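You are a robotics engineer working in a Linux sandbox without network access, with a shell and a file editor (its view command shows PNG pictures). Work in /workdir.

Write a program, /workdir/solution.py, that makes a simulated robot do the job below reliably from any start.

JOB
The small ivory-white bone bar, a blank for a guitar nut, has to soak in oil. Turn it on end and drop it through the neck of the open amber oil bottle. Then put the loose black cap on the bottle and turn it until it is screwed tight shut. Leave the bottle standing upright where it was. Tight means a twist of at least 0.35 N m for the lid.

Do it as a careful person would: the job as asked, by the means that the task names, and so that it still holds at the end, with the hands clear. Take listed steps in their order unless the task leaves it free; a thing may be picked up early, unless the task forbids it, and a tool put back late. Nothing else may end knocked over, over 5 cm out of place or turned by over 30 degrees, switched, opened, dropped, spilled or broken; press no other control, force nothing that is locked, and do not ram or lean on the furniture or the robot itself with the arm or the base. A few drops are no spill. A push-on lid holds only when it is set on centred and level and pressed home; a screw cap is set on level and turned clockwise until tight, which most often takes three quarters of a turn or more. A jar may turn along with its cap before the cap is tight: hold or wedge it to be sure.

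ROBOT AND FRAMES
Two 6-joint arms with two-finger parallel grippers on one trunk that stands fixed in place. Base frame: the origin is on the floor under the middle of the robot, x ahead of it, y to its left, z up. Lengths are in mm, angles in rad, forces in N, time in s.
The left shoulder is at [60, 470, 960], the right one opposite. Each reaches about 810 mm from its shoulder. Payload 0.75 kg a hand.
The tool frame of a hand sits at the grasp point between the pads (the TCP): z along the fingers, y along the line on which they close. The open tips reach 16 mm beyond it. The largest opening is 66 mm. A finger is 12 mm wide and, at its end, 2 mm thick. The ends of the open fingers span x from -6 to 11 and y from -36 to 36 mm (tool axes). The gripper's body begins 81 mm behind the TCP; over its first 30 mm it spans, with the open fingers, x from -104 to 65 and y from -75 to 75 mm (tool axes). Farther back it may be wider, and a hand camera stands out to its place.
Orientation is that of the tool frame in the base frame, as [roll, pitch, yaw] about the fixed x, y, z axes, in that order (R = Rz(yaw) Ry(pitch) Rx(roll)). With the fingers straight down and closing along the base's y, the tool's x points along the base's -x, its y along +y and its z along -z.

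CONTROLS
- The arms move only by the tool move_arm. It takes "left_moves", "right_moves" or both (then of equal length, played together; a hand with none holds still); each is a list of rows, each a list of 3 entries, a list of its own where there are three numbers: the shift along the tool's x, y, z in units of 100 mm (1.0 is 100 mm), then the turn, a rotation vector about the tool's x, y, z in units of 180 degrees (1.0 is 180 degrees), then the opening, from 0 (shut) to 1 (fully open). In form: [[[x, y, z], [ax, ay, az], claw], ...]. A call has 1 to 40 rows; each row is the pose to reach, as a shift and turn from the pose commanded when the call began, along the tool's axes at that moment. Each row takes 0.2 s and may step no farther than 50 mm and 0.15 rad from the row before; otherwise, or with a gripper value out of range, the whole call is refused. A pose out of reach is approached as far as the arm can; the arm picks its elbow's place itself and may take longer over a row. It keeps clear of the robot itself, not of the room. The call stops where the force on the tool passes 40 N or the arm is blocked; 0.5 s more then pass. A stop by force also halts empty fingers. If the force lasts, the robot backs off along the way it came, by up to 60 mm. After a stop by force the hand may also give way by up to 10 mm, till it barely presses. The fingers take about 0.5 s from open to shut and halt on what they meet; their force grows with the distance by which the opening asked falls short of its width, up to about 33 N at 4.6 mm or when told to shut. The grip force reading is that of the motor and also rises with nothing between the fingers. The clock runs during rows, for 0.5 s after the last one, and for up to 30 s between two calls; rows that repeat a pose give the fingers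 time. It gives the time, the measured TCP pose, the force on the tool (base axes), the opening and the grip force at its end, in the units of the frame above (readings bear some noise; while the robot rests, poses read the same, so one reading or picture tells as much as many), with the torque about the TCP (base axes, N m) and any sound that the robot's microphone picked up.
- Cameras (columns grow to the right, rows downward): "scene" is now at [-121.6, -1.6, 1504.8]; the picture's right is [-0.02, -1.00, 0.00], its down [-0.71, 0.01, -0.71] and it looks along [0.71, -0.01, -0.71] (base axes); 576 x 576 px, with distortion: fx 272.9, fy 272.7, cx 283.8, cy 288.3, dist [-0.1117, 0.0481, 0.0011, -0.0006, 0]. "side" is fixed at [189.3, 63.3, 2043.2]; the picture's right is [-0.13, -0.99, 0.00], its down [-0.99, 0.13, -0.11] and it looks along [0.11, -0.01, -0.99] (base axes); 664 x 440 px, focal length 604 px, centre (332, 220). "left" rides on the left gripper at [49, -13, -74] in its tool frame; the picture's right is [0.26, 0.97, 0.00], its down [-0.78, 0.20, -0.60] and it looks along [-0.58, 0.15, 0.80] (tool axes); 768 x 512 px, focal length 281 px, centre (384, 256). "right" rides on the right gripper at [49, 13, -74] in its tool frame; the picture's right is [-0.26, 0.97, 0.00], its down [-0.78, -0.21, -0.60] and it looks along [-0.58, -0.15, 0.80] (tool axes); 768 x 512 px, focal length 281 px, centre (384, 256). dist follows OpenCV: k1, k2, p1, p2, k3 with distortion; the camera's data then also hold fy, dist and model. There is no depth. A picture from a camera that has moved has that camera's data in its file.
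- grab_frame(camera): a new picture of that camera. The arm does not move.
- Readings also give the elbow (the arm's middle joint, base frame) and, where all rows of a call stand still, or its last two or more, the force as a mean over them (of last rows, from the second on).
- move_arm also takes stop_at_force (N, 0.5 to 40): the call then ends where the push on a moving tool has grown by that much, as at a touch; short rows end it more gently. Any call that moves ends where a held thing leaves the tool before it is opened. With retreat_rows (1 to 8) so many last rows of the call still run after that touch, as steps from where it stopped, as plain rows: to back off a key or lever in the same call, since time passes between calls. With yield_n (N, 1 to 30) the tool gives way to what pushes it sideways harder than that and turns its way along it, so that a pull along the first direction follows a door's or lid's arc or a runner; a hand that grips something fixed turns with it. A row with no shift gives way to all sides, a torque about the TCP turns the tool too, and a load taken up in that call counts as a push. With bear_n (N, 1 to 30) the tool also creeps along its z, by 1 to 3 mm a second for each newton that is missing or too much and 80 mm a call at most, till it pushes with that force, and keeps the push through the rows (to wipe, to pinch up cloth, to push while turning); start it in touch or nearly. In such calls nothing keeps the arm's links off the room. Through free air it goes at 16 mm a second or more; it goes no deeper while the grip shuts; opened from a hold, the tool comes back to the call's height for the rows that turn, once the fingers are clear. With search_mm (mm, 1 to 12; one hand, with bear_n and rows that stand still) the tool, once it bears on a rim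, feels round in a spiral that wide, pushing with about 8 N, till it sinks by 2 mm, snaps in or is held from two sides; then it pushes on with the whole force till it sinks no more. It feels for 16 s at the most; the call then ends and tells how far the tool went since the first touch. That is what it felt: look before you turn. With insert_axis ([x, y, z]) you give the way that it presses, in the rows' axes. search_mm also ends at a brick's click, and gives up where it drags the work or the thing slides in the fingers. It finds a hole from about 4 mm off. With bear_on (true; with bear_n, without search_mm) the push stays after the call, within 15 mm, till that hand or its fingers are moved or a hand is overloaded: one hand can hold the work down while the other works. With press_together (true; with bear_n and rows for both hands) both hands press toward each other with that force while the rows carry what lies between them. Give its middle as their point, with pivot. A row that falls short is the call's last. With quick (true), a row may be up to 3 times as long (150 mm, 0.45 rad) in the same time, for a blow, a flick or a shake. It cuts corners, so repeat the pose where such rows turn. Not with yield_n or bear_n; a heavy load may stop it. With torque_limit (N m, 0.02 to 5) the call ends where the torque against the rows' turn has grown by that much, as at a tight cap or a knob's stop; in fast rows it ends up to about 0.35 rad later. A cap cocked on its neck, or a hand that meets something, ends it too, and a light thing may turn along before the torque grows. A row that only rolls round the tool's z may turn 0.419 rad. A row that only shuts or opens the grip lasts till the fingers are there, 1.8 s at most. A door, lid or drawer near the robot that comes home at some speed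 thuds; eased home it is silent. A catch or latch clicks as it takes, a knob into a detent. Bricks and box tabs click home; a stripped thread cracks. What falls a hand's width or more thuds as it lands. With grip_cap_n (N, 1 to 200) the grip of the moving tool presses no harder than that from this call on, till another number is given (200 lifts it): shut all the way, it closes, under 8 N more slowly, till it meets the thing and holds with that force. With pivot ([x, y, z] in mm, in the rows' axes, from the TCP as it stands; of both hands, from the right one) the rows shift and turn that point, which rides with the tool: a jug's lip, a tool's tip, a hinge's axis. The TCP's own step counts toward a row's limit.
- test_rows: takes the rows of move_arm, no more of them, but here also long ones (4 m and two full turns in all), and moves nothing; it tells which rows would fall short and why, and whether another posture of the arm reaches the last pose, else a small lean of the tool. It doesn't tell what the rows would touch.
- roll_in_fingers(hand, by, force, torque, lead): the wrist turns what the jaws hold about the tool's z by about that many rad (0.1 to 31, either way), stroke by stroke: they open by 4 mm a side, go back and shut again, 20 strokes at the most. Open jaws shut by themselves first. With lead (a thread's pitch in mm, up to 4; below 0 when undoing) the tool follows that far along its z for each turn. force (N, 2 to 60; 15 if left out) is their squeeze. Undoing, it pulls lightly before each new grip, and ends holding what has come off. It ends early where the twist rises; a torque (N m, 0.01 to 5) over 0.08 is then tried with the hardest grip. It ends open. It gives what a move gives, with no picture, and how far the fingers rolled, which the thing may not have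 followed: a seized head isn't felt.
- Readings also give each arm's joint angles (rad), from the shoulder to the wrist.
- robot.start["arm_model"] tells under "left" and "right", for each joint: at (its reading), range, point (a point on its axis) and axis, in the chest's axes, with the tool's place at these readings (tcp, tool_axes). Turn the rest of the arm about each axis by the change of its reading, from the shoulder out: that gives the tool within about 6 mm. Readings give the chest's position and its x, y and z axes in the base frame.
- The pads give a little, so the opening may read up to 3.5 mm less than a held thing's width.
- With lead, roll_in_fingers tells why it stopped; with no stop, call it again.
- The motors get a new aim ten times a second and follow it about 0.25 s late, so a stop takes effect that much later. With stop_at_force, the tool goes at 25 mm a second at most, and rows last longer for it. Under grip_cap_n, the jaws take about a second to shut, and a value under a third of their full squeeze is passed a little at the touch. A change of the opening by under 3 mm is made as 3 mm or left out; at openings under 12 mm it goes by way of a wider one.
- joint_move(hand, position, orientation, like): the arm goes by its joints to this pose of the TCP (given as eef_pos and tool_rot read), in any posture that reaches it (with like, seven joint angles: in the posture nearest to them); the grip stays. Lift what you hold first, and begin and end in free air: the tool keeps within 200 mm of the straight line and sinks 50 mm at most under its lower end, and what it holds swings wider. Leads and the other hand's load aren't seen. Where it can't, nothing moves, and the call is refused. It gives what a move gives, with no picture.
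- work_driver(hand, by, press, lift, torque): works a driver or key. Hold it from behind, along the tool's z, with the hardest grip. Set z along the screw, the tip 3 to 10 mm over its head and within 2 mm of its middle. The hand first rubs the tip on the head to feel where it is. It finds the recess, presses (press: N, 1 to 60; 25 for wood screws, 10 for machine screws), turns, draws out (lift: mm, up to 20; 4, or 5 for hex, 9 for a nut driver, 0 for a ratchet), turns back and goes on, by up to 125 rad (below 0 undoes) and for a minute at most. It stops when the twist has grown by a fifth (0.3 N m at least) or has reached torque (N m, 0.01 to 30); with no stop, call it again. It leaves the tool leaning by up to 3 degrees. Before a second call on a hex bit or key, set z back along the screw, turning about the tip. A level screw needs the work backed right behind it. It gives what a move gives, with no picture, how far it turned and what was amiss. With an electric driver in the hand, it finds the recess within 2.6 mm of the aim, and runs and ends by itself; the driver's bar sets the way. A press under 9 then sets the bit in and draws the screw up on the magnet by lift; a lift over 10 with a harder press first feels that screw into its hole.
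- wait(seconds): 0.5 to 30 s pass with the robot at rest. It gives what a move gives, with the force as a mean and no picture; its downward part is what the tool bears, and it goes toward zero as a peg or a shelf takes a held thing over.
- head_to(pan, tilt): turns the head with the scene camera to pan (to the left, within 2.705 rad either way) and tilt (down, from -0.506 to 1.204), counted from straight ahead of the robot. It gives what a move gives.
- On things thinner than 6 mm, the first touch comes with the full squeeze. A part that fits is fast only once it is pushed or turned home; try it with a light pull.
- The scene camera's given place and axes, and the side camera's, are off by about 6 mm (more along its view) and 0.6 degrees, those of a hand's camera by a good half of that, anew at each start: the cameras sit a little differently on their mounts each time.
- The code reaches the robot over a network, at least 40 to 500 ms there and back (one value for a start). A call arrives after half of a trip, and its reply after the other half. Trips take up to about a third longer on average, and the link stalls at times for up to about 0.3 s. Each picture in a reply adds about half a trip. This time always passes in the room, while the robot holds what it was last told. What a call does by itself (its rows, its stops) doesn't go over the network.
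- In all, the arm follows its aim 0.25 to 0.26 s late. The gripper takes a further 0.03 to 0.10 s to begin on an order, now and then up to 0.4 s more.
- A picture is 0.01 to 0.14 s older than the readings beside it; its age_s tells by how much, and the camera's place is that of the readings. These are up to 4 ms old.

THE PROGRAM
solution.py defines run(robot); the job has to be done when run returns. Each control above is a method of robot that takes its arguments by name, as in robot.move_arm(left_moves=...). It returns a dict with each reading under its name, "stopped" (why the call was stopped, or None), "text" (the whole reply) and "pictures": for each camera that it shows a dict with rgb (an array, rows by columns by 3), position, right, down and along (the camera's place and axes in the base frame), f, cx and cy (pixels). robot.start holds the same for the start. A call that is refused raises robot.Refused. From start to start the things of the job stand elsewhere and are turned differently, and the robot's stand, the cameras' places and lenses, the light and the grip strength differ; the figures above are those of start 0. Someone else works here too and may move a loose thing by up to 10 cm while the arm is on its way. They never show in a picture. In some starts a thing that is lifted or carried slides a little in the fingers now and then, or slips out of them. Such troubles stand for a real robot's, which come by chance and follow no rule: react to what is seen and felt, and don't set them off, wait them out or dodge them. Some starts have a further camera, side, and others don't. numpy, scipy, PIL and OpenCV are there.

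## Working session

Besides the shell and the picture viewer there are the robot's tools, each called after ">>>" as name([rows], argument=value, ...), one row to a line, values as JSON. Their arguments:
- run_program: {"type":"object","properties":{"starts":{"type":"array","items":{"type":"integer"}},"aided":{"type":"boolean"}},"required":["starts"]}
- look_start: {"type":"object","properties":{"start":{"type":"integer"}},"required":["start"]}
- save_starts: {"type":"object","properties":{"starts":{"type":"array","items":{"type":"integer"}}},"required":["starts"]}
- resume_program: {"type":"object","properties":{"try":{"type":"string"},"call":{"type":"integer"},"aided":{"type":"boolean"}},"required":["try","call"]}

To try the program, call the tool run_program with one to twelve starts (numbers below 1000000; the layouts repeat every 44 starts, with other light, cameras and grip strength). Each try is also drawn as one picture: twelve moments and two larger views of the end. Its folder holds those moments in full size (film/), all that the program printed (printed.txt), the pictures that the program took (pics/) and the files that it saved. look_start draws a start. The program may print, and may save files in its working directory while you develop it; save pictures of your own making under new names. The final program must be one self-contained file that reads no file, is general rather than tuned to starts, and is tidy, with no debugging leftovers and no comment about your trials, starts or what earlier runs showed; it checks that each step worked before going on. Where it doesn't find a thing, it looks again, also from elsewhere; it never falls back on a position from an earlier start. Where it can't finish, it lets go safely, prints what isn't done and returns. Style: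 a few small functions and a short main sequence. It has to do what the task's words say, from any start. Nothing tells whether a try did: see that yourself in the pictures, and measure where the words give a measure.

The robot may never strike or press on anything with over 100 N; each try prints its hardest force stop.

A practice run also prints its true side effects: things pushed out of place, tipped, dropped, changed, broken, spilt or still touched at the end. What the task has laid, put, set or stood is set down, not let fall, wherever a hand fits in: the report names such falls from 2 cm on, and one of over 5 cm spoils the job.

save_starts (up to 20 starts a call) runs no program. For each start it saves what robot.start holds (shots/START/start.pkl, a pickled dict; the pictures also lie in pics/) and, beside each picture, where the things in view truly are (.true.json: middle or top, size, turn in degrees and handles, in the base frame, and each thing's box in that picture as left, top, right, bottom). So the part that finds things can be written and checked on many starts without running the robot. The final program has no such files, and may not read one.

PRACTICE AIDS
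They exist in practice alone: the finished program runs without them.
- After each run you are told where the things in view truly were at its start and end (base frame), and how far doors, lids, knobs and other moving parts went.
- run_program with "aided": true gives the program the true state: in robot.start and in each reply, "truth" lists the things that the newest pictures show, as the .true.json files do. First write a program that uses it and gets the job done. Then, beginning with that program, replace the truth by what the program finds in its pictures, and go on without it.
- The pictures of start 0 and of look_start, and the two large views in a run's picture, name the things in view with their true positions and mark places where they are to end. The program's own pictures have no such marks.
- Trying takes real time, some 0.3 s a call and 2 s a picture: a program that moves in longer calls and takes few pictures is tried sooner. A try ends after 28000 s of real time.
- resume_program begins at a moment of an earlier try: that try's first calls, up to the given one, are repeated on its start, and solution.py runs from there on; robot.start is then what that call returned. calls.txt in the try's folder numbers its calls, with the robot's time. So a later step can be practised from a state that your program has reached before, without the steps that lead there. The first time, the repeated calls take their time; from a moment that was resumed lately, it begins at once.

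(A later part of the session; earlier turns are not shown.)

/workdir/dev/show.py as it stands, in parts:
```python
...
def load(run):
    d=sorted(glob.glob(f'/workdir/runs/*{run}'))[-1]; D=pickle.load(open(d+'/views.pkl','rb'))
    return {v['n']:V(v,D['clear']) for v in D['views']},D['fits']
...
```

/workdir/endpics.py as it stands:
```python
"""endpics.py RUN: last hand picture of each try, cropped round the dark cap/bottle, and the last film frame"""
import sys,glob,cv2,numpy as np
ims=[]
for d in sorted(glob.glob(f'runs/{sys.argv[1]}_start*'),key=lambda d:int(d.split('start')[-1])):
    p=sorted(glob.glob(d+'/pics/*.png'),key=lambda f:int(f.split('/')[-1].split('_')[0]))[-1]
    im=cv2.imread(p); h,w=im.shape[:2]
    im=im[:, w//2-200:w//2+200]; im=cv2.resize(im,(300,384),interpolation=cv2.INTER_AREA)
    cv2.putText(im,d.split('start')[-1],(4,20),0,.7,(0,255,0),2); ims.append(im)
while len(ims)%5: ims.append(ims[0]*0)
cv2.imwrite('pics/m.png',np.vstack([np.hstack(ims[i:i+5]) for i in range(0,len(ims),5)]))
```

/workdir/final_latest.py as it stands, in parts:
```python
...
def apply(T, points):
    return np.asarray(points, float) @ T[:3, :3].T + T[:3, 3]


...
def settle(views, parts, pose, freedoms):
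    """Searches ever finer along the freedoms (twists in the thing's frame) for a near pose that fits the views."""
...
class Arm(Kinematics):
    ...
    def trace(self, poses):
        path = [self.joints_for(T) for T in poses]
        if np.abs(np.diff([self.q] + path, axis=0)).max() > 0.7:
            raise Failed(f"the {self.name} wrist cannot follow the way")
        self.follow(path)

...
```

View /workdir/pics/m.png

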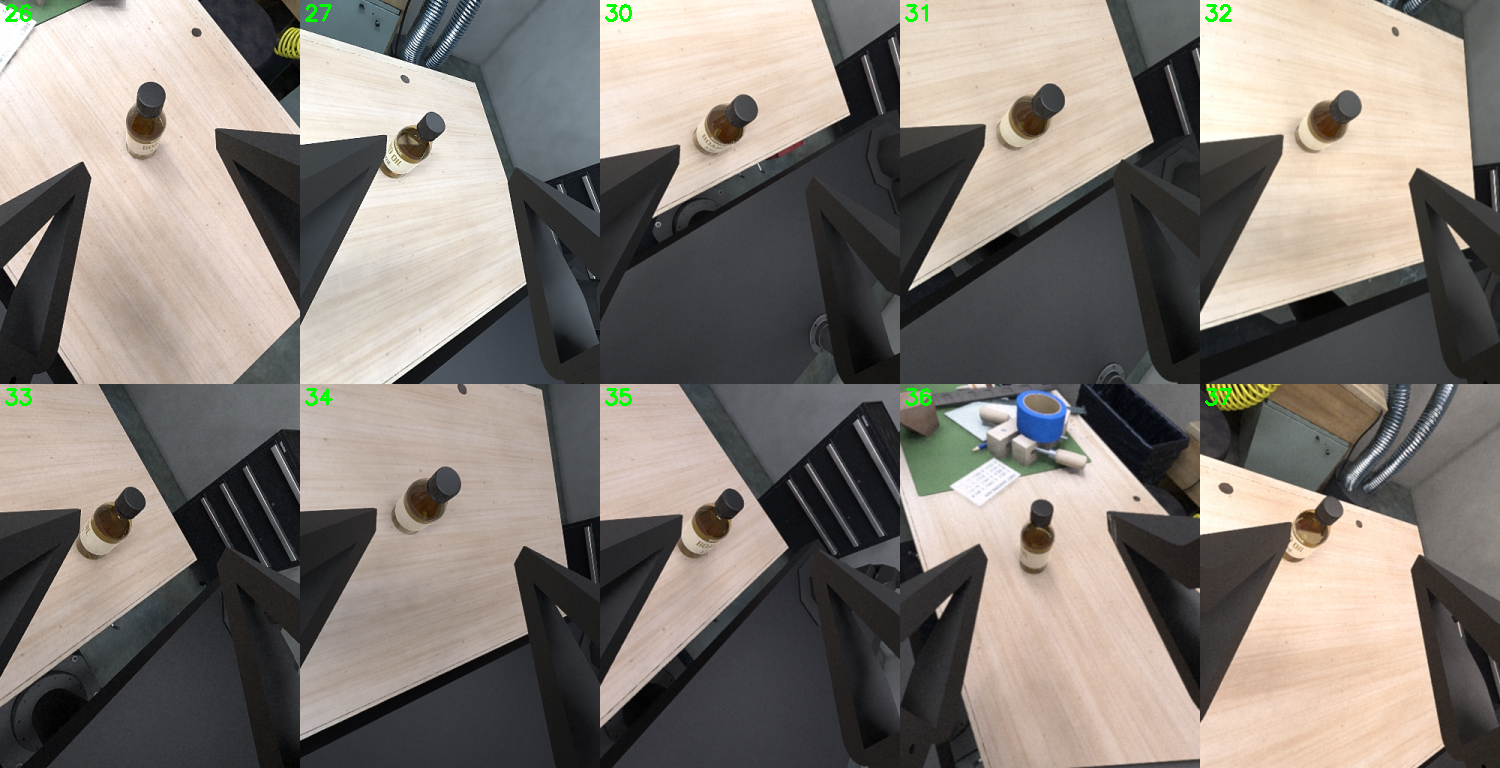

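```bash
cd /workdir && cp -r src src_v5 && cp solution.py final_v5_10of10.py; d=runs/032_start10; grep -n "pick cap" $d/trace.txt; sed -n '/pick cap/,$p' $d/trace.txt | grep -E "pick|PECK|in hand|settle|truth|FAILED|grip" | cut -c1-170 | head -90
```

```text
182:pick cap right pitch 48
318:pick cap right pitch 48
pick cap right pitch 48
   truth #262 blank [315.0, 135.0, 926.0] y41.0 t90 bottle [317.0, 137.0, 964.0] y-177.0 t0 lid [460.0, -120.0, 908.0] y-90.0 t0
   settle [262] parts 1 64 [ 461.1 -122.8  900. ] moved [2.4 0.2 0. ] 0.0deg score 0.98
#268(1) 538s r grip 0 -> 27.0 6.4N
#269(1) 539s r grip 0 -> 26.6 30.7N
   truth #279 blank [315.0, 135.0, 926.0] y41.0 t90 bottle [317.0, 137.0, 964.0] y-177.0 t0 lid [317.0, 132.0, 1054.0] y-46.0 t3
   truth #281 blank [315.0, 135.0, 926.0] y41.0 t90 bottle [317.0, 137.0, 964.0] y-177.0 t0 lid [317.0, 132.0, 1054.0] y-46.0 t3
   settle [279, 281] parts 2 64 [315.3 134.8 900. ] moved [-0.2  2.4  0. ] 0.0deg score 0.79
in hand [-1.   0.7] -3d 0.79
PECK [-1.  3. -2.]
PECK [ 1.  1. -3.]
PECK [-0.  1. -3.]
   truth #295 blank [315.0, 135.0, 926.0] y41.0 t90 bottle [317.0, 137.0, 964.0] y-177.0 t0 lid [316.0, 134.0, 1056.0] y-44.0 t2
   truth #297 blank [315.0, 135.0, 926.0] y41.0 t90 bottle [317.0, 137.0, 964.0] y-177.0 t0 lid [316.0, 134.0, 1056.0] y-44.0 t3
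   settle [295, 297] parts 2 64 [315.3 134.7 900. ] moved [ 0.  -0.2  0. ] 0.0deg score 0.76
in hand [-1.8  0.6] -0d 0.65
PECK [ 0. -0. -2.]
PECK [-2.  1. -2.]
PECK [ 1.  1. -2.]
   truth #309 blank [315.0, 135.0, 926.0] y41.0 t90 bottle [317.0, 137.0, 964.0] y-177.0 t0 lid [319.0, 137.0, 1055.0] y-44.0 t2
   truth #311 blank [315.0, 135.0, 926.0] y41.0 t90 bottle [317.0, 137.0, 964.0] y-177.0 t0 lid [319.0, 137.0, 1055.0] y-44.0 t2
   settle [309, 311] parts 2 64 [315.4 134.8 900. ] moved [0.1 0.2 0. ] 0.0deg score 0.82
in hand [ 0.3 -0.3] 0d 0.71
PECK [-1.  2. -2.]
PECK [ 0. -1. -3.]
PECK [ 2.  2. -2.]
   truth #324 blank [315.0, 135.0, 926.0] y38.0 t90 bottle [317.0, 137.0, 964.0] y-177.0 t0 lid [317.0, 135.0, 1055.0] y-44.0 t2
   truth #326 blank [315.0, 135.0, 926.0] y38.0 t90 bottle [317.0, 137.0, 964.0] y-177.0 t0 lid [317.0, 135.0, 1055.0] y-44.0 t2
   settle [324, 326] parts 2 64 [315.3 135.  900. ] moved [-0.1  0.2  0. ] 0.0deg score 0.79
in hand [ 0.2 -0. ] -1d 0.69
PECK [-1.  1. -2.]
PECK [ 3. -0. -2.]
PECK [-1.  1. -2.]
   truth #341 blank [315.0, 135.0, 926.0] y39.0 t90 bottle [317.0, 137.0, 964.0] y-177.0 t0 lid [315.0, 137.0, 1057.0] y-43.0 t3
   truth #343 blank [315.0, 135.0, 926.0] y39.0 t90 bottle [317.0, 137.0, 964.0] y-177.0 t0 lid [315.0, 137.0, 1058.0] y-43.0 t3
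   settle [341, 343] parts 2 64 [315.3 135.3 900. ] moved [0.  0.3 0. ] 0.0deg score 0.85
in hand [-0.2  0. ] -1d 0.72
PECK [ 1.  2. -2.]
PECK [ 0.  1. -2.]
PECK [ 0.  2. -2.]
   truth #357 blank [315.0, 135.0, 926.0] y38.0 t90 bottle [317.0, 137.0, 964.0] y-177.0 t0 lid [316.0, 139.0, 1058.0] y-43.0 t2
   truth #359 blank [315.0, 135.0, 926.0] y38.0 t90 bottle [317.0, 137.0, 964.0] y-177.0 t0 lid [317.0, 139.0, 1058.0] y-43.0 t2
   settle [357, 359] parts 2 64 [315.3 135.  900. ] moved [ 0.  -0.3  0. ] 0.0deg score 0.80
in hand [0.1 0.4] -0d 0.68
PECK [-0. -0. -3.]
PECK [ 0. -0. -1.]
PECK [ 0.  1. -1.]
#370(1) 686s r grip 0 -> 26.3 29.4N
FAILED the cap keeps meeting the bottle's rim
#383(1) 716s r grip 66.0 -> 65.9 0.1N
   truth #391 blank [315.0, 135.0, 926.0] y38.0 t90 bottle [317.0, 137.0, 964.0] y-177.0 t0 lid [455.0, -123.0, 908.0] y-82.0 t0
   truth #395 blank [315.0, 135.0, 926.0] y38.0 t90 bottle [317.0, 137.0, 964.0] y-177.0 t0 lid [455.0, -123.0, 908.0] y-82.0 t0
   truth #398 blank [315.0, 135.0, 926.0] y38.0 t90 bottle [317.0, 137.0, 964.0] y-177.0 t0 lid [455.0, -123.0, 908.0] y-82.0 t0
   truth #402 blank [315.0, 135.0, 926.0] y38.0 t90 bottle [317.0, 137.0, 964.0] y-177.0 t0 lid [455.0, -123.0, 908.0] y-82.0 t0
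   truth #405 blank [315.0, 135.0, 926.0] y38.0 t90 bottle [317.0, 137.0, 964.0] y-177.0 t0 lid [455.0, -123.0, 908.0] y-82.0 t0
   truth #412 blank [315.0, 135.0, 926.0] y38.0 t90 bottle [317.0, 137.0, 964.0] y-177.0 t0 lid [455.0, -123.0, 908.0] y-82.0 t0
   truth #416 blank [315.0, 135.0, 926.0] y38.0 t90 bottle [317.0, 137.0, 964.0] y-177.0 t0 lid [455.0, -123.0, 908.0] y-82.0 t0
   truth #419 blank [315.0, 135.0, 926.0] y38.0 t90 bottle [317.0, 137.0, 964.0] y-177.0 t0 lid [455.0, -123.0, 908.0] y-82.0 t0
   truth #423 blank [315.0, 135.0, 926.0] y38.0 t90 bottle [317.0, 137.0, 964.0] y-177.0 t0 lid [455.0, -123.0, 908.0] y-82.0 t0
   truth #426 blank [315.0, 135.0, 926.0] y38.0 t90 bottle [317.0, 137.0, 964.0] y-177.0 t0 lid [455.0, -123.0, 908.0] y-82.0 t0
   settle all parts 2 64 [315.9 132.9 900. ] moved [ 0.6 -2.1  0. ] 0.0deg score 0.22
   settle all parts 2 64 [316.  132.9 900. ] moved [-1.2  0.9  0. ] 0.0deg score 0.22
   settle all parts 2 64 [696.8 240.6 900. ] moved [-4.5  2.2  0. ] 0.0deg score 0.13
   settle all parts 2 64 [699.2 270.7 900. ] moved [-3.6  1.9  0. ] 0.0deg score 0.17
   settle all parts 2 64 [ 399.5 -267.7  900. ] moved [-0.1  3.5  0. ] 0.0deg score 0.19
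   settle all parts 2 64 [316.4 133.7 900. ] moved [ 1.1 -1.3  0. ] 0.0deg score 0.80
   settle all parts 1 64 [ 454.  -125.8  900. ] moved [-7.1 -3.   0. ] 0.0deg score 0.98
pick cap right pitch 48
   truth #434 blank [315.0, 135.0, 926.0] y38.0 t90 bottle [317.0, 137.0, 964.0] y-177.0 t0 lid [455.0, -123.0, 908.0] y-82.0 t0
   settle [434] parts 1 64 [ 456.7 -125.5  900. ] moved [2.6 0.2 0. ] 0.0deg score 0.97
#440(1) 820s r grip 0 -> 27.4 4.0N
#441(1) 821s r grip 0 -> 26.6 31.3N
   truth #451 blank [315.0, 135.0, 926.0] y38.0 t90 bottle [317.0, 137.0, 964.0] y-177.0 t0 lid [315.0, 134.0, 1051.0] y-42.0 t3
   truth #453 blank [315.0, 135.0, 926.0] y38.0 t90 bottle [317.0, 137.0, 964.0] y-177.0 t0 lid [315.0, 134.0, 1051.0] y-42.0 t3
   settle [451, 453] parts 2 64 [315.4 134.8 900. ] moved [-0.9  1.2  0. ] 0.0deg score 0.80
in hand [-2.2 -2.9] 3d 0.76
PECK [ 1.  3. -2.]
PECK [ 0. -0. -9.]
#461(1) 859s r grip 45 -> 45.5 0.0N
   truth #464 blank [315.0, 135.0, 926.0] y52.0 t90 bottle [317.0, 137.0, 964.0] y-177.0 t0 lid [317.0, 137.0, 1026.0] y-45.0 t0
   truth #466 blank [315.0, 135.0, 926.0] y52.0 t90 bottle [317.0, 137.0, 964.0] y-177.0 t0 lid [317.0, 137.0, 1026.0] y-45.0 t0
   settle [464, 466] parts 2 64 [316.1 134.8 900. ] moved [0.7 0.  0. ] 0.0deg score 0.93
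   truth #474 blank [315.0, 135.0, 926.0] y52.0 t90 bottle [317.0, 137.0, 964.0] y-177.0 t0 lid [317.0, 137.0, 1026.0] y-45.0 t0
   settle [474] parts 2 64 [316.  134.1 900. ] moved [-0.1 -0.8  0. ] 0.0deg score 0.95
   truth #480 blank [315.0, 135.0, 926.0] y52.0 t90 bottle [317.0, 137.0, 964.0] y-177.0 t0 lid [317.0, 137.0, 1026.0] y-45.0 t0
   settle [480] parts 1 96 [317.4 134.4 900. ] moved [1.4 0.3 0. ] 0.0deg score 0.72
#485(1) 904s r grip 0 -> 46.6 32.7N
   truth #490 blank [315.0, 137.0, 926.0] y152.0 t90 bottle [318.0, 138.0, 964.0] y-176.0 t0 lid [318.0, 138.0, 1027.0] y-44.0 t0
   settle [490] parts 2 64 [317.6 136.1 900. ] moved [1.6 2.1 0. ] 0.0deg score 0.88
#495(1) 921s l grip 0 -> 25.9 32.0N
```

```bash
cd /workdir && cat t9.py; cat ev1.py | head -50; python3 t9.py 032 2>&1 | tail -40
```

```text
import sys; sys.path.insert(0,'dev')
from show import *
for run in sys.argv[1:]:
    v,fits=load(run); seen=[]
    for f in fits:
        if len(f[0])<3:
            k='H' if f[4].shape==(3,6) and f[4][0,1] else {64:'ring',96:'sh',8:'barH',4:'bar'}.get(len(f[1][0][0]),'?')+str(len(f[1]))
            s=f"{','.join(str(n)+v[n].arm.name[0] for n in f[0])}{k}"
            if s not in [x[0] for x in seen]: seen.append((s,f[5]))
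    print(run,' '.join(f'{a}:{b*100:.0f}' for a,b in seen))
import sys; sys.path.insert(0,'dev')
from show import *
import itertools
RUNS='026_start4 026_start18 026_start23 026_start28 026_start29 024_start1 024_start2 024_start12 022_start20 022_start12 021_start1 021_start2 021_start12 021_start20'.split()
def contrast(view, parts, poses, gap):
    scores, moves = [], poses @ inv(poses[0])
    if not hasattr(view,'img'): view.img=np.where(view.arm.clear[...,None], view.colour, np.nan).astype(np.float32)
    for corners, tone in parts:
        points, out = outline(view, apply(poses[0], corners))
        pixels = view.project(points @ moves[:, :3, :3].transpose(0, 2, 1) + moves[:, None, :3, 3])
        def at(off): return cv2.remap(view.img, np.clip(pixels+gap*off,-9,9999).astype(np.float32), None, cv2.INTER_LINEAR, borderValue=[np.nan]*3)
        scores.append(np.nan_to_num(np.tanh(tone(at(-out),at(out)))).mean(1))
    return np.mean(scores, 0)
PEN=[0]
def settle(views, parts, pose, freedoms):
    start,best=pose,0
    for reach, scale, gap in ((5, 1.7, 2.5), (2, 1, 2), (3, 0.4, 1.5), (2, 0.15, 1.2)):
        steps = best+scale*np.array(list(itertools.product(sorted(range(-reach, reach + 1), key=abs), repeat=len(freedoms))))
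        poses = start @ np.array([twist(step @ freedoms) for step in steps])
        k = (np.mean([contrast(view, parts, poses, gap) for view in views],0)-PEN[0]*norm(steps,axis=1)).argmax(); pose,best=poses[k],steps[k]
    scores = sorted(contrast(view, parts, pose[None], 1.8)[0] for view in views)
    return pose, np.mean(scores[-1 - len(scores) // 8:])
if __name__=='__main__':
    o,i=RING[0][0],RING[1][0]
    M=dict(W=[(o,lambda r,a:-2*r@WARM),(i,lambda r,a:2*r@WARM)],
           mx=[(o,lambda r,a:-4*r.min(-1)),(i,lambda r,a:4*r.max(-1))],
           RG=[(o,lambda r,a:-4*r[...,:2].min(-1)),(i,lambda r,a:4*r[...,:2].max(-1))],
           RGB=[(o,lambda r,a:-2*(2*r[...,:2]-r[...,2:]).min(-1)),(i,lambda r,a:2*(2*r[...,:2]-r[...,2:]).max(-1))],
           mxa=[(o,lambda r,a:-4*r.min(-1)-3*np.abs(a).max(-1)),(i,lambda r,a:4*r.max(-1)-3*np.abs(a).max(-1))])
    rng=np.random.default_rng(0); S={k:[] for k in M}; N={k:[] for k in M}; D={k:[] for k in M}
    for run in RUNS:
        views,fits=load(run)
        for ns,parts,P0,P1,F,sc in fits:
            if len(parts)==2 and len(parts[0][0])==64 and len(F)==2 and len(ns)<3 and P1[2,3]==900 and parts[0][0][0,0]<13.7:
                v=views[ns[0]]; offs=[rot(Z,rng.uniform(0,7))@X*rng.uniform(25,70) for _ in range(4)]
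                for k,m in M.items():
                    P,s=settle([v],m,P0,F); S[k].append(s); D[k].append(norm(P[:3,3]-P1[:3,3]))
                    N[k]+=[settle([v],m,shifted(P1,d),F)[1] for d in offs]
    for k in M: print(k,len(S[k]),'pos',(100*np.sort(S[k])[:8]).round(),'med %.2f'%np.median(S[k]),'neg',(100*np.sort(N[k])[-6:]).round(),'d',np.sort(D[k])[-5:],np.median(D[k]).round(2))
def tile(v,c,r,draw=(),size=240,label=''):
    u=v.project(c); k=r*281/((c-v.eye)@v.T[:3,2])*2/size
    im=cv2.warpAffine(v.rgb,np.array([[k,0,u[0]-k*size/2],[0,k,u[1]-k*size/2]]),(size,size),flags=cv2.WARP_INVERSE_MAP|cv2.INTER_CUBIC)
    for pts,col in draw:
        for p in (v.project(outline(v,pts)[0][::2])-u)/k+size/2: cv2.circle(im,tuple(np.clip(p,-1e4,1e4).round().astype(int).tolist()),1,col,-1)
    cv2.putText(im,label,(2,14),0,.45,(0,255,0)); return im

import re,glob
def truths(run):
    T={}
    for l in open(sorted(glob.glob(f'/workdir/runs/*{run}'))[-1]+'/trace.txt'):
Traceback (most recent call last):
  File "/workdir/t9.py", line 4, in <module>
    v,fits=load(run); seen=[]
           ~~~~^^^^^
  File "/workdir/dev/show.py", line 11, in load
    d=sorted(glob.glob(f'/workdir/runs/*{run}'))[-1]; D=pickle.load(open(d+'/views.pkl','rb'))
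      ~~~~~~~~~~~~~~~~~~~~~~~~~~~~~~~~~~~~~~~~~~^^^^
IndexError: list index out of range
```

```bash
cd /workdir && sed -n 48,70p ev1.py; cat > ev10.py <<'EOF'
import sys,re,glob; sys.path.insert(0,'dev')
from show import *
np.set_printoptions(precision=1,suppress=True,linewidth=200)
def truths(d):
    T={}
    for l in open(d+'/trace.txt'):
        m=re.match(r'\s+truth #(\d+)',l)
        if m: T[int(m[1])]={k:(np.array(eval(c)),t) for k,c,t in re.findall(r'(\w+) (\[.*?\]) y\S+ t(\S+)',l)}
    return T
for d in sorted(glob.glob('runs/03[0-9]_start*'))+sorted(glob.glob('runs/027_start*')):
    try: v,fits=load(d.split('/')[-1])
    except Exception: continue
    T=truths(d); E=[]; last=None
    txt=open(d+'/trace.txt').read(); seg=txt.split('pick cap')[1:]
    for ns,parts,P0,P1,F,sc in fits:
        if len(ns)==2 and len(F)==2 and parts[0][0][0,0]<13.7: last=P1
        if len(ns)==2 and len(F)==3 and F[0,1] and len(parts)==2 and sc>.5:
            t=T.get(ns[0],{})
            if 'lid' in t and 'bottle' in t and t['lid'][0][2]>1030:
                c=apply(P1,parts[0][0].mean(0)); est=c-last[:3,3]; tru=t['lid'][0]-t['bottle'][0]+[0,0,64]
                y=v[ns[1]].tool[:3,1]; x=np.cross(y,Z); e=tru-est
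                E.append([e@x,e@y,e[2],float(t['lid'][1])])
    if E: print(d[5:],[ (s.split('\n')[0].strip(),s.count('PECK')) for s in seg],'n',len(E),'err x,y,z,tilt',np.mean(E,0),'sd',np.std(E,0))
EOF
python3 ev10.py
```

```text
def truths(run):
    T={}
    for l in open(sorted(glob.glob(f'/workdir/runs/*{run}'))[-1]+'/trace.txt'):
        m=re.match(r'\s+truth #(\d+)',l)
        if m: T[int(m[1])]={a:(np.array(eval(b)),t) for a,b,t in re.findall(r'(\w+) (\[[^]]*\]) y\S+ t(\S+)',l)}
    return T
030_start10 [('right pitch 48', 1)] n 1 err x,y,z,tilt [-0.2  0.5  2.2  1. ] sd [0. 0. 0. 0.]
030_start11 [('right pitch 16', 1)] n 1 err x,y,z,tilt [ 0.1 -0.6  0.2  0. ] sd [0. 0. 0. 0.]
030_start13 [('right pitch 40', 1)] n 1 err x,y,z,tilt [1.4 0.8 0.8 0. ] sd [0. 0. 0. 0.]
030_start14 [('right pitch 24', 1)] n 1 err x,y,z,tilt [-0.1  1.   1.2  0. ] sd [0. 0. 0. 0.]
030_start15 [('right pitch 40', 1)] n 1 err x,y,z,tilt [ 1.1 -0.1  0.9  0. ] sd [0. 0. 0. 0.]
030_start16 [('right pitch 40', 4)] n 2 err x,y,z,tilt [ 0.5 -0.3  0.1  1. ] sd [0.2 0.1 0.7 0. ]
030_start17 [('right pitch 16', 3)] n 1 err x,y,z,tilt [-1.4  0.4  2.2  0. ] sd [0. 0. 0. 0.]
030_start19 [('right pitch 40', 3)] n 1 err x,y,z,tilt [0.3 1.  0.7 1. ] sd [0. 0. 0. 0.]
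030_start21 [('right pitch 32', 1)] n 1 err x,y,z,tilt [-0.5 -0.2  0.9  0. ] sd [0. 0. 0. 0.]
030_start22 [('right pitch 24', 5)] n 2 err x,y,z,tilt [ 0.6 -0.2 -0.3  0.5] sd [0.5 0.3 0.2 0.5]
032_start0 [('left pitch 48', 1)] n 1 err x,y,z,tilt [ 0.6 -0.1  0.2  0. ] sd [0. 0. 0. 0.]
032_start10 [('right pitch 48', 18), ('right pitch 48', 2)] n 7 err x,y,z,tilt [-0.6  0.5  2.4  2.4] sd [0.4 0.3 0.3 0.5]
032_start13 [('right pitch 40', 0), ('right pitch 24', 18), ('right pitch 24', 18), ('right pitch 24', 18), ('right pitch 24', 18)] n 24 err x,y,z,tilt [  0.3   0.3  -0.1 176.9] sd [1.1 0.5 0.8 2.8]
032_start21 [('right pitch 32', 1)] n 1 err x,y,z,tilt [-0.1  0.3  0.7  0. ] sd [0. 0. 0. 0.]
032_start24 [('left pitch 40', 10)] n 4 err x,y,z,tilt [ 0.7  2.3 -1.9  1.2] sd [0.3 0.5 0.7 0.8]
032_start25 [('right pitch 48', 1)] n 1 err x,y,z,tilt [-1.2  0.7  1.8  0. ] sd [0. 0. 0. 0.]
032_start5 [('left pitch 48', 4)] n 2 err x,y,z,tilt [-0.9 -1.3  1.2  0. ] sd [0.5 0.1 0.7 0. ]
032_start7 [('right pitch 8', 1)] n 1 err x,y,z,tilt [0.1 0.  0.8 0. ] sd [0. 0. 0. 0.]
027_start18 [('right pitch 48', 2)] n 1 err x,y,z,tilt [-0.9  0.8  2.8  1. ] sd [0. 0. 0. 0.]
027_start28 [('right pitch 40', 5)] n 2 err x,y,z,tilt [ 0.3 -0.2 -0.6  1. ] sd [0.1 0.  0.7 0. ]
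027_start3 [('right pitch 48', 2)] n 1 err x,y,z,tilt [0.  0.1 0.5 0. ] sd [0. 0. 0. 0.]
027_start6 [('right pitch 16', 2)] n 1 err x,y,z,tilt [ 0.3 -0.4  0.4  0. ] sd [0. 0. 0. 0.]
027_start8 [('right pitch 16', 4)] n 1 err x,y,z,tilt [-0.3 -0.   1.9  0. ] sd [0. 0. 0. 0.]
027_start9 [('right pitch 32', 4)] n 1 err x,y,z,tilt [-1.2 -0.3  0.7  1. ] sd [0. 0. 0. 0.]
```

```bash
cd /workdir && cat > ev11.py <<'EOF'
import sys,re,glob; sys.path.insert(0,'dev')
from show import *
np.set_printoptions(precision=1,suppress=True,linewidth=200)
def truths(d):
    T={}
    for l in open(d+'/trace.txt'):
        m=re.match(r'\s+truth #(\d+)',l)
        if m: T[int(m[1])]={k:(np.array(eval(c)),t) for k,c,t in re.findall(r'(\w+) (\[.*?\]) y\S+ t(\S+)',l)}
    return T
ALL=[]
for d in sorted(glob.glob('runs/03[0-9]_start*'))+sorted(glob.glob('runs/027_start*')):
    if d.endswith('032_start13'): continue
    try: v,fits=load(d.split('/')[-1])
    except Exception: continue
    T=truths(d); E=[]; last=None
    for ns,parts,P0,P1,F,sc in fits:
        if len(ns)==2 and len(F)==2 and parts[0][0][0,0]<13.7: last=P1
        if len(ns)==2 and len(F)==3 and F[0,1] and len(parts)==2 and sc>.5:
            t=T.get(ns[0],{})
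            if 'lid' in t and 'bottle' in t and t['lid'][0][2]>1030:
                vs=[v[n] for n in ns]; tru=t['lid'][0]-t['bottle'][0]+[0,0,64]; y=vs[1].tool[:3,1]; x=np.cross(y,Z)
                P2,s2=settle(vs,parts,P1,np.diag([0,0,0,.4,.4,.4])[3:])
                row=[]
                for P,s in ((P1,sc),(P2,s2)):
                    e=tru-(apply(P,parts[0][0].mean(0))-last[:3,3]); row+=[e@x,e@y,e[2],s*10]
                E.append(row)
    if E: print(d[5:],len(E),np.mean(E,0)[:4],np.mean(E,0)[4:]); ALL.append(np.mean(E,0))
np.set_printoptions(precision=2); print(np.sqrt(np.mean(np.square(ALL),0)))
EOF
time python3 ev11.py
```

```text
030_start10 1 [-0.2  0.5  2.2  7.4] [-0.4  0.5  2.2  7.4]
030_start11 1 [ 0.1 -0.6  0.2  7.6] [ 0.3 -1.1  0.   8. ]
030_start13 1 [1.4 0.8 0.8 6.9] [1.3 0.4 0.8 7.4]
030_start14 1 [-0.1  1.   1.2  7.6] [0.2 0.7 1.  7.8]
030_start15 1 [ 1.1 -0.1  0.9  7.2] [ 1.1 -0.6  0.9  7.9]
030_start16 2 [ 0.5 -0.3  0.1  7.5] [ 0.3 -0.2  0.4  7.6]
030_start17 1 [-1.4  0.4  2.2  6.8] [-0.5 -0.6  1.7  8.2]
030_start19 1 [0.3 1.  0.7 7.6] [0.2 0.5 0.7 8.1]
030_start21 1 [-0.5 -0.2  0.9  7.4] [-0.2 -0.7  0.6  7.7]
030_start22 2 [ 0.6 -0.2 -0.3  7.7] [ 0.4  0.1 -0.1  8.3]
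032_start0 1 [ 0.6 -0.1  0.2  7. ] [ 0.6 -0.1  0.2  7. ]
032_start10 7 [-0.6  0.5  2.4  7.1] [-0.8  0.3  2.4  7.5]
032_start21 1 [-0.1  0.3  0.7  6.8] [-0.3 -0.2  0.6  7.9]
032_start24 4 [ 0.7  2.3 -1.9  5.6] [ 0.6  1.1 -1.6  6.7]
032_start25 1 [-1.2  0.7  1.8  6.7] [-1.5  0.   1.9  8. ]
032_start5 2 [-0.9 -1.3  1.2  6.8] [-0.9 -0.9  1.3  7.4]
032_start7 1 [0.1 0.  0.8 6.7] [ 0.  -0.   0.6  7.2]
027_start18 1 [-0.9  0.8  2.8  6.1] [-1.1  1.6  2.9  6.4]
027_start28 2 [ 0.3 -0.2 -0.6  6.6] [ 0.2  0.5 -0.5  7.3]
027_start3 1 [0.  0.1 0.5 6.9] [0.1 0.  0.5 6.9]
027_start6 1 [ 0.3 -0.4  0.4  6.8] [0.  0.3 0.7 7.3]
027_start8 1 [-0.3 -0.   1.9  7.6] [-0.3 -0.4  1.8  8. ]
027_start9 1 [-1.2 -0.3  0.7  8.6] [-1.2 -0.3  0.7  8.6]
[0.73 0.73 1.35 7.11 0.68 0.61 1.3  7.62]
real	0m51.558s
user	0m29.469s
sys	0m3.083s
```

```bash
cd /workdir && sed -n '/DROPPED/,$p' runs/032_start14/trace.txt | grep -E "settle|FAILED|in hand|pick" | cut -c1-150 | head -50; grep "truth" runs/032_start14/trace.txt | sed -n '12,24p' | cut -c1-120
```

```text
   settle [58] parts 2 64 [ 305.8 -151.9  900. ] moved [ 2.2 -0.4  0. ] 0.0deg score 0.87
in hand [-10.6   4.9] 3d 0.80
in hand [36.7  9.5] -62d 0.32
in hand [-2.3  4.3] 10d 0.36
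FAILED the bar is not seen in the fingers
   settle all parts 2 64 [ 305.8 -150.9  900. ] moved [0. 1. 0.] 0.0deg score 0.83
   settle all parts 1 4 [429.8 155.8 900. ] moved [ 7.  -2.5  0. ] 12.5deg score 0.05
   settle all parts 1 4 [306.9 325.2 900. ] moved [0.1 0.4 0. ] 0.3deg score 0.42
   settle all parts 1 4 [445.1 374.1 900. ] moved [ 1.5 -2.7  0. ] 0.1deg score 0.61
   settle all parts 1 4 [347.1 347.7 900. ] moved [1.1 1.3 0. ] 1.6deg score 0.51
   settle all parts 1 4 [418.3 383.7 900. ] moved [-2.1 -1.1  0. ] 3.2deg score 0.41
   settle all parts 1 4 [459.6 354.4 900. ] moved [ 0.8 -0.   0. ] 2.3deg score 0.64
   settle all parts 1 4 [447.9 376.8 900. ] moved [ 4.3 -5.6  0. ] 2.3deg score 0.58
   settle all parts 1 4 [347.  350.9 900. ] moved [0.2 0.5 0. ] 1.3deg score 0.62
   settle all parts 1 4 [419.2 388.  900. ] moved [-1.2 -0.8  0. ] 1.6deg score 0.54
   settle all parts 1 64 [456.4 -74.8 900. ] moved [0.3 0.2 0. ] 0.0deg score 0.98
FAILED the bar was not found
   settle all parts 2 64 [ 306.  -150.2  900. ] moved [0.2 0.7 0. ] 0.0deg score 0.77
   settle all parts 1 4 [449.7 375.3 900. ] moved [ 5.3 -7.1  0. ] 1.4deg score 0.60
   settle all parts 1 4 [460.1 355.2 900. ] moved [1.3 0.  0. ] 2.3deg score 0.64
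   settle all parts 1 4 [419.2 389.2 900. ] moved [-2.  -0.4  0. ] 4.4deg score 0.51
   settle all parts 1 4 [347.2 351.9 900. ] moved [-0.4 -0.1  0. ] 1.6deg score 0.55
   settle all parts 1 4 [446.5 373.3 900. ] moved [ 2.9 -7.5  0. ] 1.7deg score 0.60
   settle all parts 1 4 [347.5 347.5 900. ] moved [ 1.5 -1.3  0. ] 1.4deg score 0.36
   settle all parts 1 4 [457.2 353.  900. ] moved [-0.8  0.2  0. ] 1.4deg score 0.55
   settle all parts 1 4 [665.  355.6 900. ] moved [ 0.6 -4.4  0. ] 2.9deg score 0.45
   settle all parts 1 64 [456.2 -74.9 900. ] moved [-0.2 -0.   0. ] 0.0deg score 0.98
FAILED the bar was not found
   settle all parts 2 64 [ 305. -150.  900.] moved [-1.   0.2  0. ] 0.0deg score 0.67
   settle all parts 1 4 [663.6 361.9 900. ] moved [-0.  -2.1  0. ] 2.9deg score 0.44
   settle all parts 1 4 [445.  375.8 900. ] moved [ 0.6 -1.   0. ] 0.7deg score 0.56
   settle all parts 1 4 [419.  383.9 900. ] moved [-2.2 -0.9  0. ] 3.6deg score 0.49
   settle all parts 1 4 [663.8 379.4 900. ] moved [ 0.2 -9.4  0. ] 2.8deg score 0.34
   settle all parts 1 4 [446.4 380.1 900. ] moved [ 2.  -1.5  0. ] 1.4deg score 0.62
   settle all parts 1 4 [459.9 354.8 900. ] moved [0.3 0.4 0. ] 2.3deg score 0.64
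   settle all parts 1 4 [419.4 388.7 900. ] moved [-1.8 -0.1  0. ] 2.8deg score 0.53
   settle all parts 1 4 [347.4 350.8 900. ] moved [-0.2 -0.4  0. ] 1.3deg score 0.59
   settle all parts 1 64 [456.3 -74.9 900. ] moved [0.1 0.  0. ] 0.0deg score 0.98
FAILED the bar was not found
   settle all parts 2 64 [ 306.  -150.8  900. ] moved [ 1.  -0.8  0. ] 0.0deg score 0.82
   settle all parts 1 4 [459.9 354.3 900. ] moved [0.3 0.7 0. ] 2.1deg score 0.66
   settle all parts 1 4 [449.8 373.6 900. ] moved [ 6.2 -8.8  0. ] 2.4deg score 0.60
   settle all parts 1 4 [347.1 350.7 900. ] moved [ 0.3 -0.5  0. ] 1.6deg score 0.67
   settle all parts 1 4 [419.3 388.1 900. ] moved [-1.1 -1.5  0. ] 1.1deg score 0.57
   settle all parts 1 4 [307.1 325.6 900. ] moved [0.3 0.8 0. ] 0.3deg score 0.40
   settle all parts 1 4 [445.4 374.1 900. ] moved [ 1.8 -3.5  0. ] 1.1deg score 0.63
   settle all parts 1 4 [347.  347.9 900. ] moved [1.8 1.5 0. ] 1.3deg score 0.53
   settle all parts 1 4 [417.6 384.2 900. ] moved [-2.8 -1.4  0. ] 4.8deg score 0.49
   settle all parts 1 64 [456.2 -74.7 900. ] moved [-0.1  0.2  0. ] 0.0deg score 0.98
FAILED the bar was not found
   truth #98 blank [320.0, -148.0, 1050.0] y157.0 t90 bottle [310.0, -147.0, 964.0] y172.0 t0 lid [460.0, -70.0, 908.0] 
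   truth #101 blank [320.0, -148.0, 1050.0] y157.0 t90 bottle [310.0, -147.0, 964.0] y172.0 t0 lid [460.0, -70.0, 908.0]
   truth #104 blank [320.0, -148.0, 1050.0] y157.0 t90 bottle [310.0, -147.0, 964.0] y172.0 t0 lid [460.0, -70.0, 908.0]
   truth #105 blank [320.0, -148.0, 1050.0] y157.0 t90 bottle [310.0, -147.0, 964.0] y172.0 t0 lid [460.0, -70.0, 908.0]
   truth #108 blank [320.0, -148.0, 1050.0] y157.0 t90 bottle [310.0, -147.0, 964.0] y172.0 t0 lid [460.0, -70.0, 908.0]
   truth #111 blank [320.0, -148.0, 1050.0] y157.0 t90 bottle [310.0, -147.0, 964.0] y172.0 t0 lid [460.0, -70.0, 908.0]
   truth #118 blank [320.0, -148.0, 1050.0] y157.0 t90 bottle [310.0, -147.0, 964.0] y172.0 t0 lid [460.0, -70.0, 908.0]
   truth #121 blank [320.0, -148.0, 1050.0] y157.0 t90 bottle [310.0, -147.0, 964.0] y172.0 t0 lid [460.0, -70.0, 908.0]
   truth #124 blank [320.0, -148.0, 1050.0] y157.0 t90 bottle [310.0, -147.0, 964.0] y172.0 t0 lid [460.0, -70.0, 908.0]
   truth #127 blank [320.0, -148.0, 1050.0] y157.0 t90 bottle [310.0, -147.0, 964.0] y172.0 t0 lid [460.0, -70.0, 908.0]
   truth #130 blank [320.0, -148.0, 1050.0] y157.0 t90 bottle [310.0, -147.0, 964.0] y172.0 t0 lid [460.0, -70.0, 908.0]
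   truth #137 blank [320.0, -148.0, 1050.0] y157.0 t90 bottle [310.0, -147.0, 964.0] y172.0 t0 lid [460.0, -70.0, 908.0]
   truth #140 blank [320.0, -148.0, 1050.0] y157.0 t90 bottle [310.0, -147.0, 964.0] y172.0 t0 lid [460.0, -70.0, 908.0]
```

```bash
cd /workdir && for s in 14 10 21; do echo == $s; sed -n '/DROPPED/,$p' runs/032_start$s/trace.txt | grep -E "truth|FAILED|pick|carried" | sed -E 's/truth #[0-9]+ //; s/ lid.*//' | uniq | cut -c1-110 | head -14; done; sed -n '/DROPPED/,$p' runs/032_start21/trace.txt | grep -E "settle all parts 1 4" | head
```

```text
== 14
   blank [320.0, -148.0, 1050.0] y157.0 t90 bottle [310.0, -147.0, 964.0] y172.0 t0
FAILED the bar is not seen in the fingers
   blank [320.0, -148.0, 1050.0] y157.0 t90 bottle [310.0, -147.0, 964.0] y172.0 t0
FAILED the bar was not found
   blank [320.0, -148.0, 1050.0] y157.0 t90 bottle [310.0, -147.0, 964.0] y172.0 t0
FAILED the bar was not found
   blank [320.0, -148.0, 1050.0] y157.0 t90 bottle [310.0, -147.0, 964.0] y172.0 t0
FAILED the bar was not found
   blank [320.0, -148.0, 1050.0] y157.0 t90 bottle [310.0, -147.0, 964.0] y172.0 t0
FAILED the bar was not found
   blank [320.0, -148.0, 1050.0] y157.0 t90 bottle [310.0, -147.0, 964.0] y172.0 t0
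carried [-0.9  0.3  2.4] 45.9
   blank [493.0, 26.0, 1066.0] y-57.0 t90 bottle [484.0, 23.0, 980.0] y-167.0 t1
   blank [563.0, -13.0, 902.0] y-29.0 t90 bottle [485.0, 21.0, 964.0] y-166.0 t0
== 10
   blank [450.0, 126.0, 902.0] y6.0 t90 bottle [317.0, 137.0, 964.0] y-177.0 t0
FAILED the bar is not seen in the fingers
   blank [450.0, 126.0, 902.0] y6.0 t90 bottle [317.0, 137.0, 964.0] y-177.0 t0
pick bar left pitch 10
   blank [450.0, 126.0, 902.0] y6.0 t90 bottle [317.0, 137.0, 964.0] y-177.0 t0
FAILED the bar is no longer where it was
   blank [450.0, 126.0, 902.0] y6.0 t90 bottle [317.0, 137.0, 964.0] y-177.0 t0
pick bar left pitch 10
   blank [450.0, 126.0, 902.0] y6.0 t90 bottle [317.0, 137.0, 964.0] y-177.0 t0
FAILED the bar is not in the fingers
   blank [450.0, 126.0, 902.0] y6.0 t90 bottle [317.0, 137.0, 964.0] y-177.0 t0
pick bar left pitch 10
   blank [450.0, 126.0, 902.0] y6.0 t90 bottle [317.0, 137.0, 964.0] y-177.0 t0
   blank [316.0, 135.0, 1070.0] y135.0 t90 bottle [317.0, 137.0, 964.0] y-177.0 t0
== 21
   blank [536.0, 45.0, 902.0] y119.0 t90 bottle [356.0, -152.0, 964.0] y-162.0 t0
FAILED the bar is not seen in the fingers
   blank [536.0, 45.0, 902.0] y119.0 t90 bottle [356.0, -152.0, 964.0] y-162.0 t0
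pick bar left pitch 34
   blank [536.0, 45.0, 902.0] y119.0 t90 bottle [356.0, -152.0, 964.0] y-162.0 t0
   blank [356.0, -153.0, 1064.0] y-1.0 t90 bottle [356.0, -152.0, 964.0] y-162.0 t0
   blank [353.0, -154.0, 1032.0] y-32.0 t90 bottle [355.0, -152.0, 964.0] y-162.0 t0
   blank [354.0, -150.0, 921.0] y-147.0 t37 bottle [356.0, -152.0, 964.0] y-162.0 t0
pick cap right pitch 32
   blank [354.0, -150.0, 921.0] y-147.0 t37 bottle [356.0, -152.0, 964.0] y-162.0 t0
   blank [354.0, -148.0, 921.0] y-147.0 t37 bottle [356.0, -151.0, 964.0] y-162.0 t0
   blank [355.0, -149.0, 921.0] y-146.0 t37 bottle [356.0, -152.0, 964.0] y-161.0 t0
carried [ 3.  -2.5  4.3] 45.8
   blank [523.0, 8.0, 937.0] y-148.0 t37 bottle [524.0, 6.0, 980.0] y-163.0 t0
   settle all parts 1 4 [412.6   8.5 900. ] moved [-9.3 -1.1  0. ] 14.0deg score 0.22
   settle all parts 1 4 [526.2  47.3 900. ] moved [ 0.2 -0.7  0. ] 1.7deg score 0.76
   settle all parts 1 4 [378.4 331.5 900. ] moved [ 0.4 -1.3  0. ] 0.6deg score 0.39
   settle all parts 1 4 [503.2 353.4 900. ] moved [ 1.2 -1.   0. ] 1.9deg score 0.46
   settle all parts 1 4 [481.5 387.2 900. ] moved [-2.1 -1.6  0. ] 1.5deg score 0.39
   settle all parts 1 4 [527.7  47.6 900. ] moved [ 0.1 -0.4  0. ] 0.3deg score 0.93
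```

```bash
cd /workdir; sed -n '/DROPPED/,$p' runs/032_start10/trace.txt | grep -vE "truth|joint_move|travel|parts [12] 64" | sed -n '3,50p' | cut -c1-170
```

```text
in hand [-15.8   9.6] 17d 0.22
in hand [19.4  4.6] -48d 0.50
in hand [-24.5  16.9] 52d 0.49
#54(1) 118s l grip 0 -> 0.0 26.1N
FAILED the bar is not seen in the fingers
#56(1) 120s r grip 66.0 -> 65.9 0.1N
#57(1) 122s r glide [ 252.1  -19.4 1123.3] err [0.5 1.4 1.5] 0.2deg wd411 F[ 5. 14.  3.]
#62(1) 135s l grip 66.0 -> 65.9 0.1N
#63(1) 137s l glide [ 275.2  157.6 1118.2] err [ 1.8  0.2 -1.8] 0.5deg wd387 F[ 3. -1. -8.]
   settle all parts 1 4 [590.5 156.1 900. ] moved [5.5 2.5 0. ] 12.4deg score 0.07
   settle all parts 1 4 [449.2 119.2 900. ] moved [0. 0. 0.] 2.2deg score 0.78
work place right [315. 135. 900.]
pick bar left pitch 10
   settle [109] parts 1 4 [447.  119.8 900. ] moved [-2.2  0.6  0. ] 0.7deg score 0.52
   settle [111] parts 1 4 [446.8 119.7 900. ] moved [-2.4  0.5  0. ] 1.4deg score 0.52
FAILED the bar is no longer where it was
#113(1) 232s l grip 66.0 -> 65.9 0.0N
#114(1) 234s l glide [ 428.6  118.  1006.4] err [-1.4 -0.8 -3.8] 0.7deg wd545 F[ 1. -1. -7.]
   settle all parts 1 4 [449.1 120.3 900. ] moved [-0.1  1.1  0. ] 1.6deg score 0.72
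   settle all parts 1 4 [449.2 120.3 900. ] moved [-0.8 -0.5  0. ] 3.2deg score 0.72
   settle all parts 1 4 [662.5 338.3 900. ] moved [-1.1 -5.7  0. ] 0.9deg score 0.40
   settle all parts 1 4 [662.8 305.7 900. ] moved [-0.  -6.3  0. ] 1.9deg score 0.41
   settle all parts 1 4 [441.6 330.5 900. ] moved [ 1.2 -0.7  0. ] 1.4deg score 0.53
   settle all parts 1 4 [450.  122.3 900. ] moved [ 0.  -0.1  0. ] 2.3deg score 0.96
work place right [315. 135. 900.]
pick bar left pitch 10
   settle [164] parts 1 4 [449.2 122.3 900. ] moved [-0.9  0.1  0. ] 0.0deg score 0.97
#165(1) 332s l glide [436.1 121.1 927.8] err [ 0.5 -0.2  0.5] 0.4deg wd517 F[ 2. -1.  6.]
#168(3) 336s l glide [436.1 121.1 917.8] err [0.1 0.4 0.1] 0.1deg wd514 F[-1.  1. -6.]
#169(1) 341s l grip 0 -> 0.0 9.4N
#170(1) 343s l grip 0 -> 0.0 9.1N
FAILED the bar is not in the fingers
#172(1) 350s l grip 66.0 -> 65.9 0.0N
#173(1) 352s l glide [429.4 119.1 972.5] err [ 0.1  0.  -3.2] 0.4deg wd528 F[ 1. -0. -8.]
   settle all parts 1 4 [449.7 122.4 900. ] moved [0.5 0.  0. ] 1.0deg score 0.97
work place right [315. 135. 900.]
pick bar left pitch 10
   settle [221] parts 1 4 [449.  122.3 900. ] moved [-0.6 -0.1  0. ] 0.9deg score 0.98
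#223(2) 439s l glide [436.  121.1 927.8] err [-0.4 -0.3 -2.1] 0.3deg wd517 F[ 2. -2.  5.]
#226(3) 442s l glide [436.  121.1 917.8] err [-0.7  1.6 -2.4] 0.6deg wd514 F[ 2. -2. -7.]
#227(1) 448s l grip 0 -> 8.1 18.8N
#228(1) 449s l grip 0 -> 8.1 18.3N
#229(1) 451s l glide [436.  121.1 957.8] err [-1.   2.9 -4.2] 0.5deg wd528 F[ 2. -1. -7.]
#237(1) 473s l glide [ 300.6  137.7 1080.5] err [-1.8  0.3  0.9] 0.6deg wd325 F[-2. -2.  5.]
in hand [-1.3 -1.8] -0d 0.69
#242(3) 478s l glide [ 298.5  136.9 1068.3] err [-0.   0.6 -1.9] 0.3deg wd320 F[-2.  9.  0.]
#243(1) 480s l glide [ 298.5  136.9 1054.3] err [-0.3  1.4 -1.5] 0.2deg wd314 F[ 0. -0.  6.]
PECK [ -0.   1. -11.]
```

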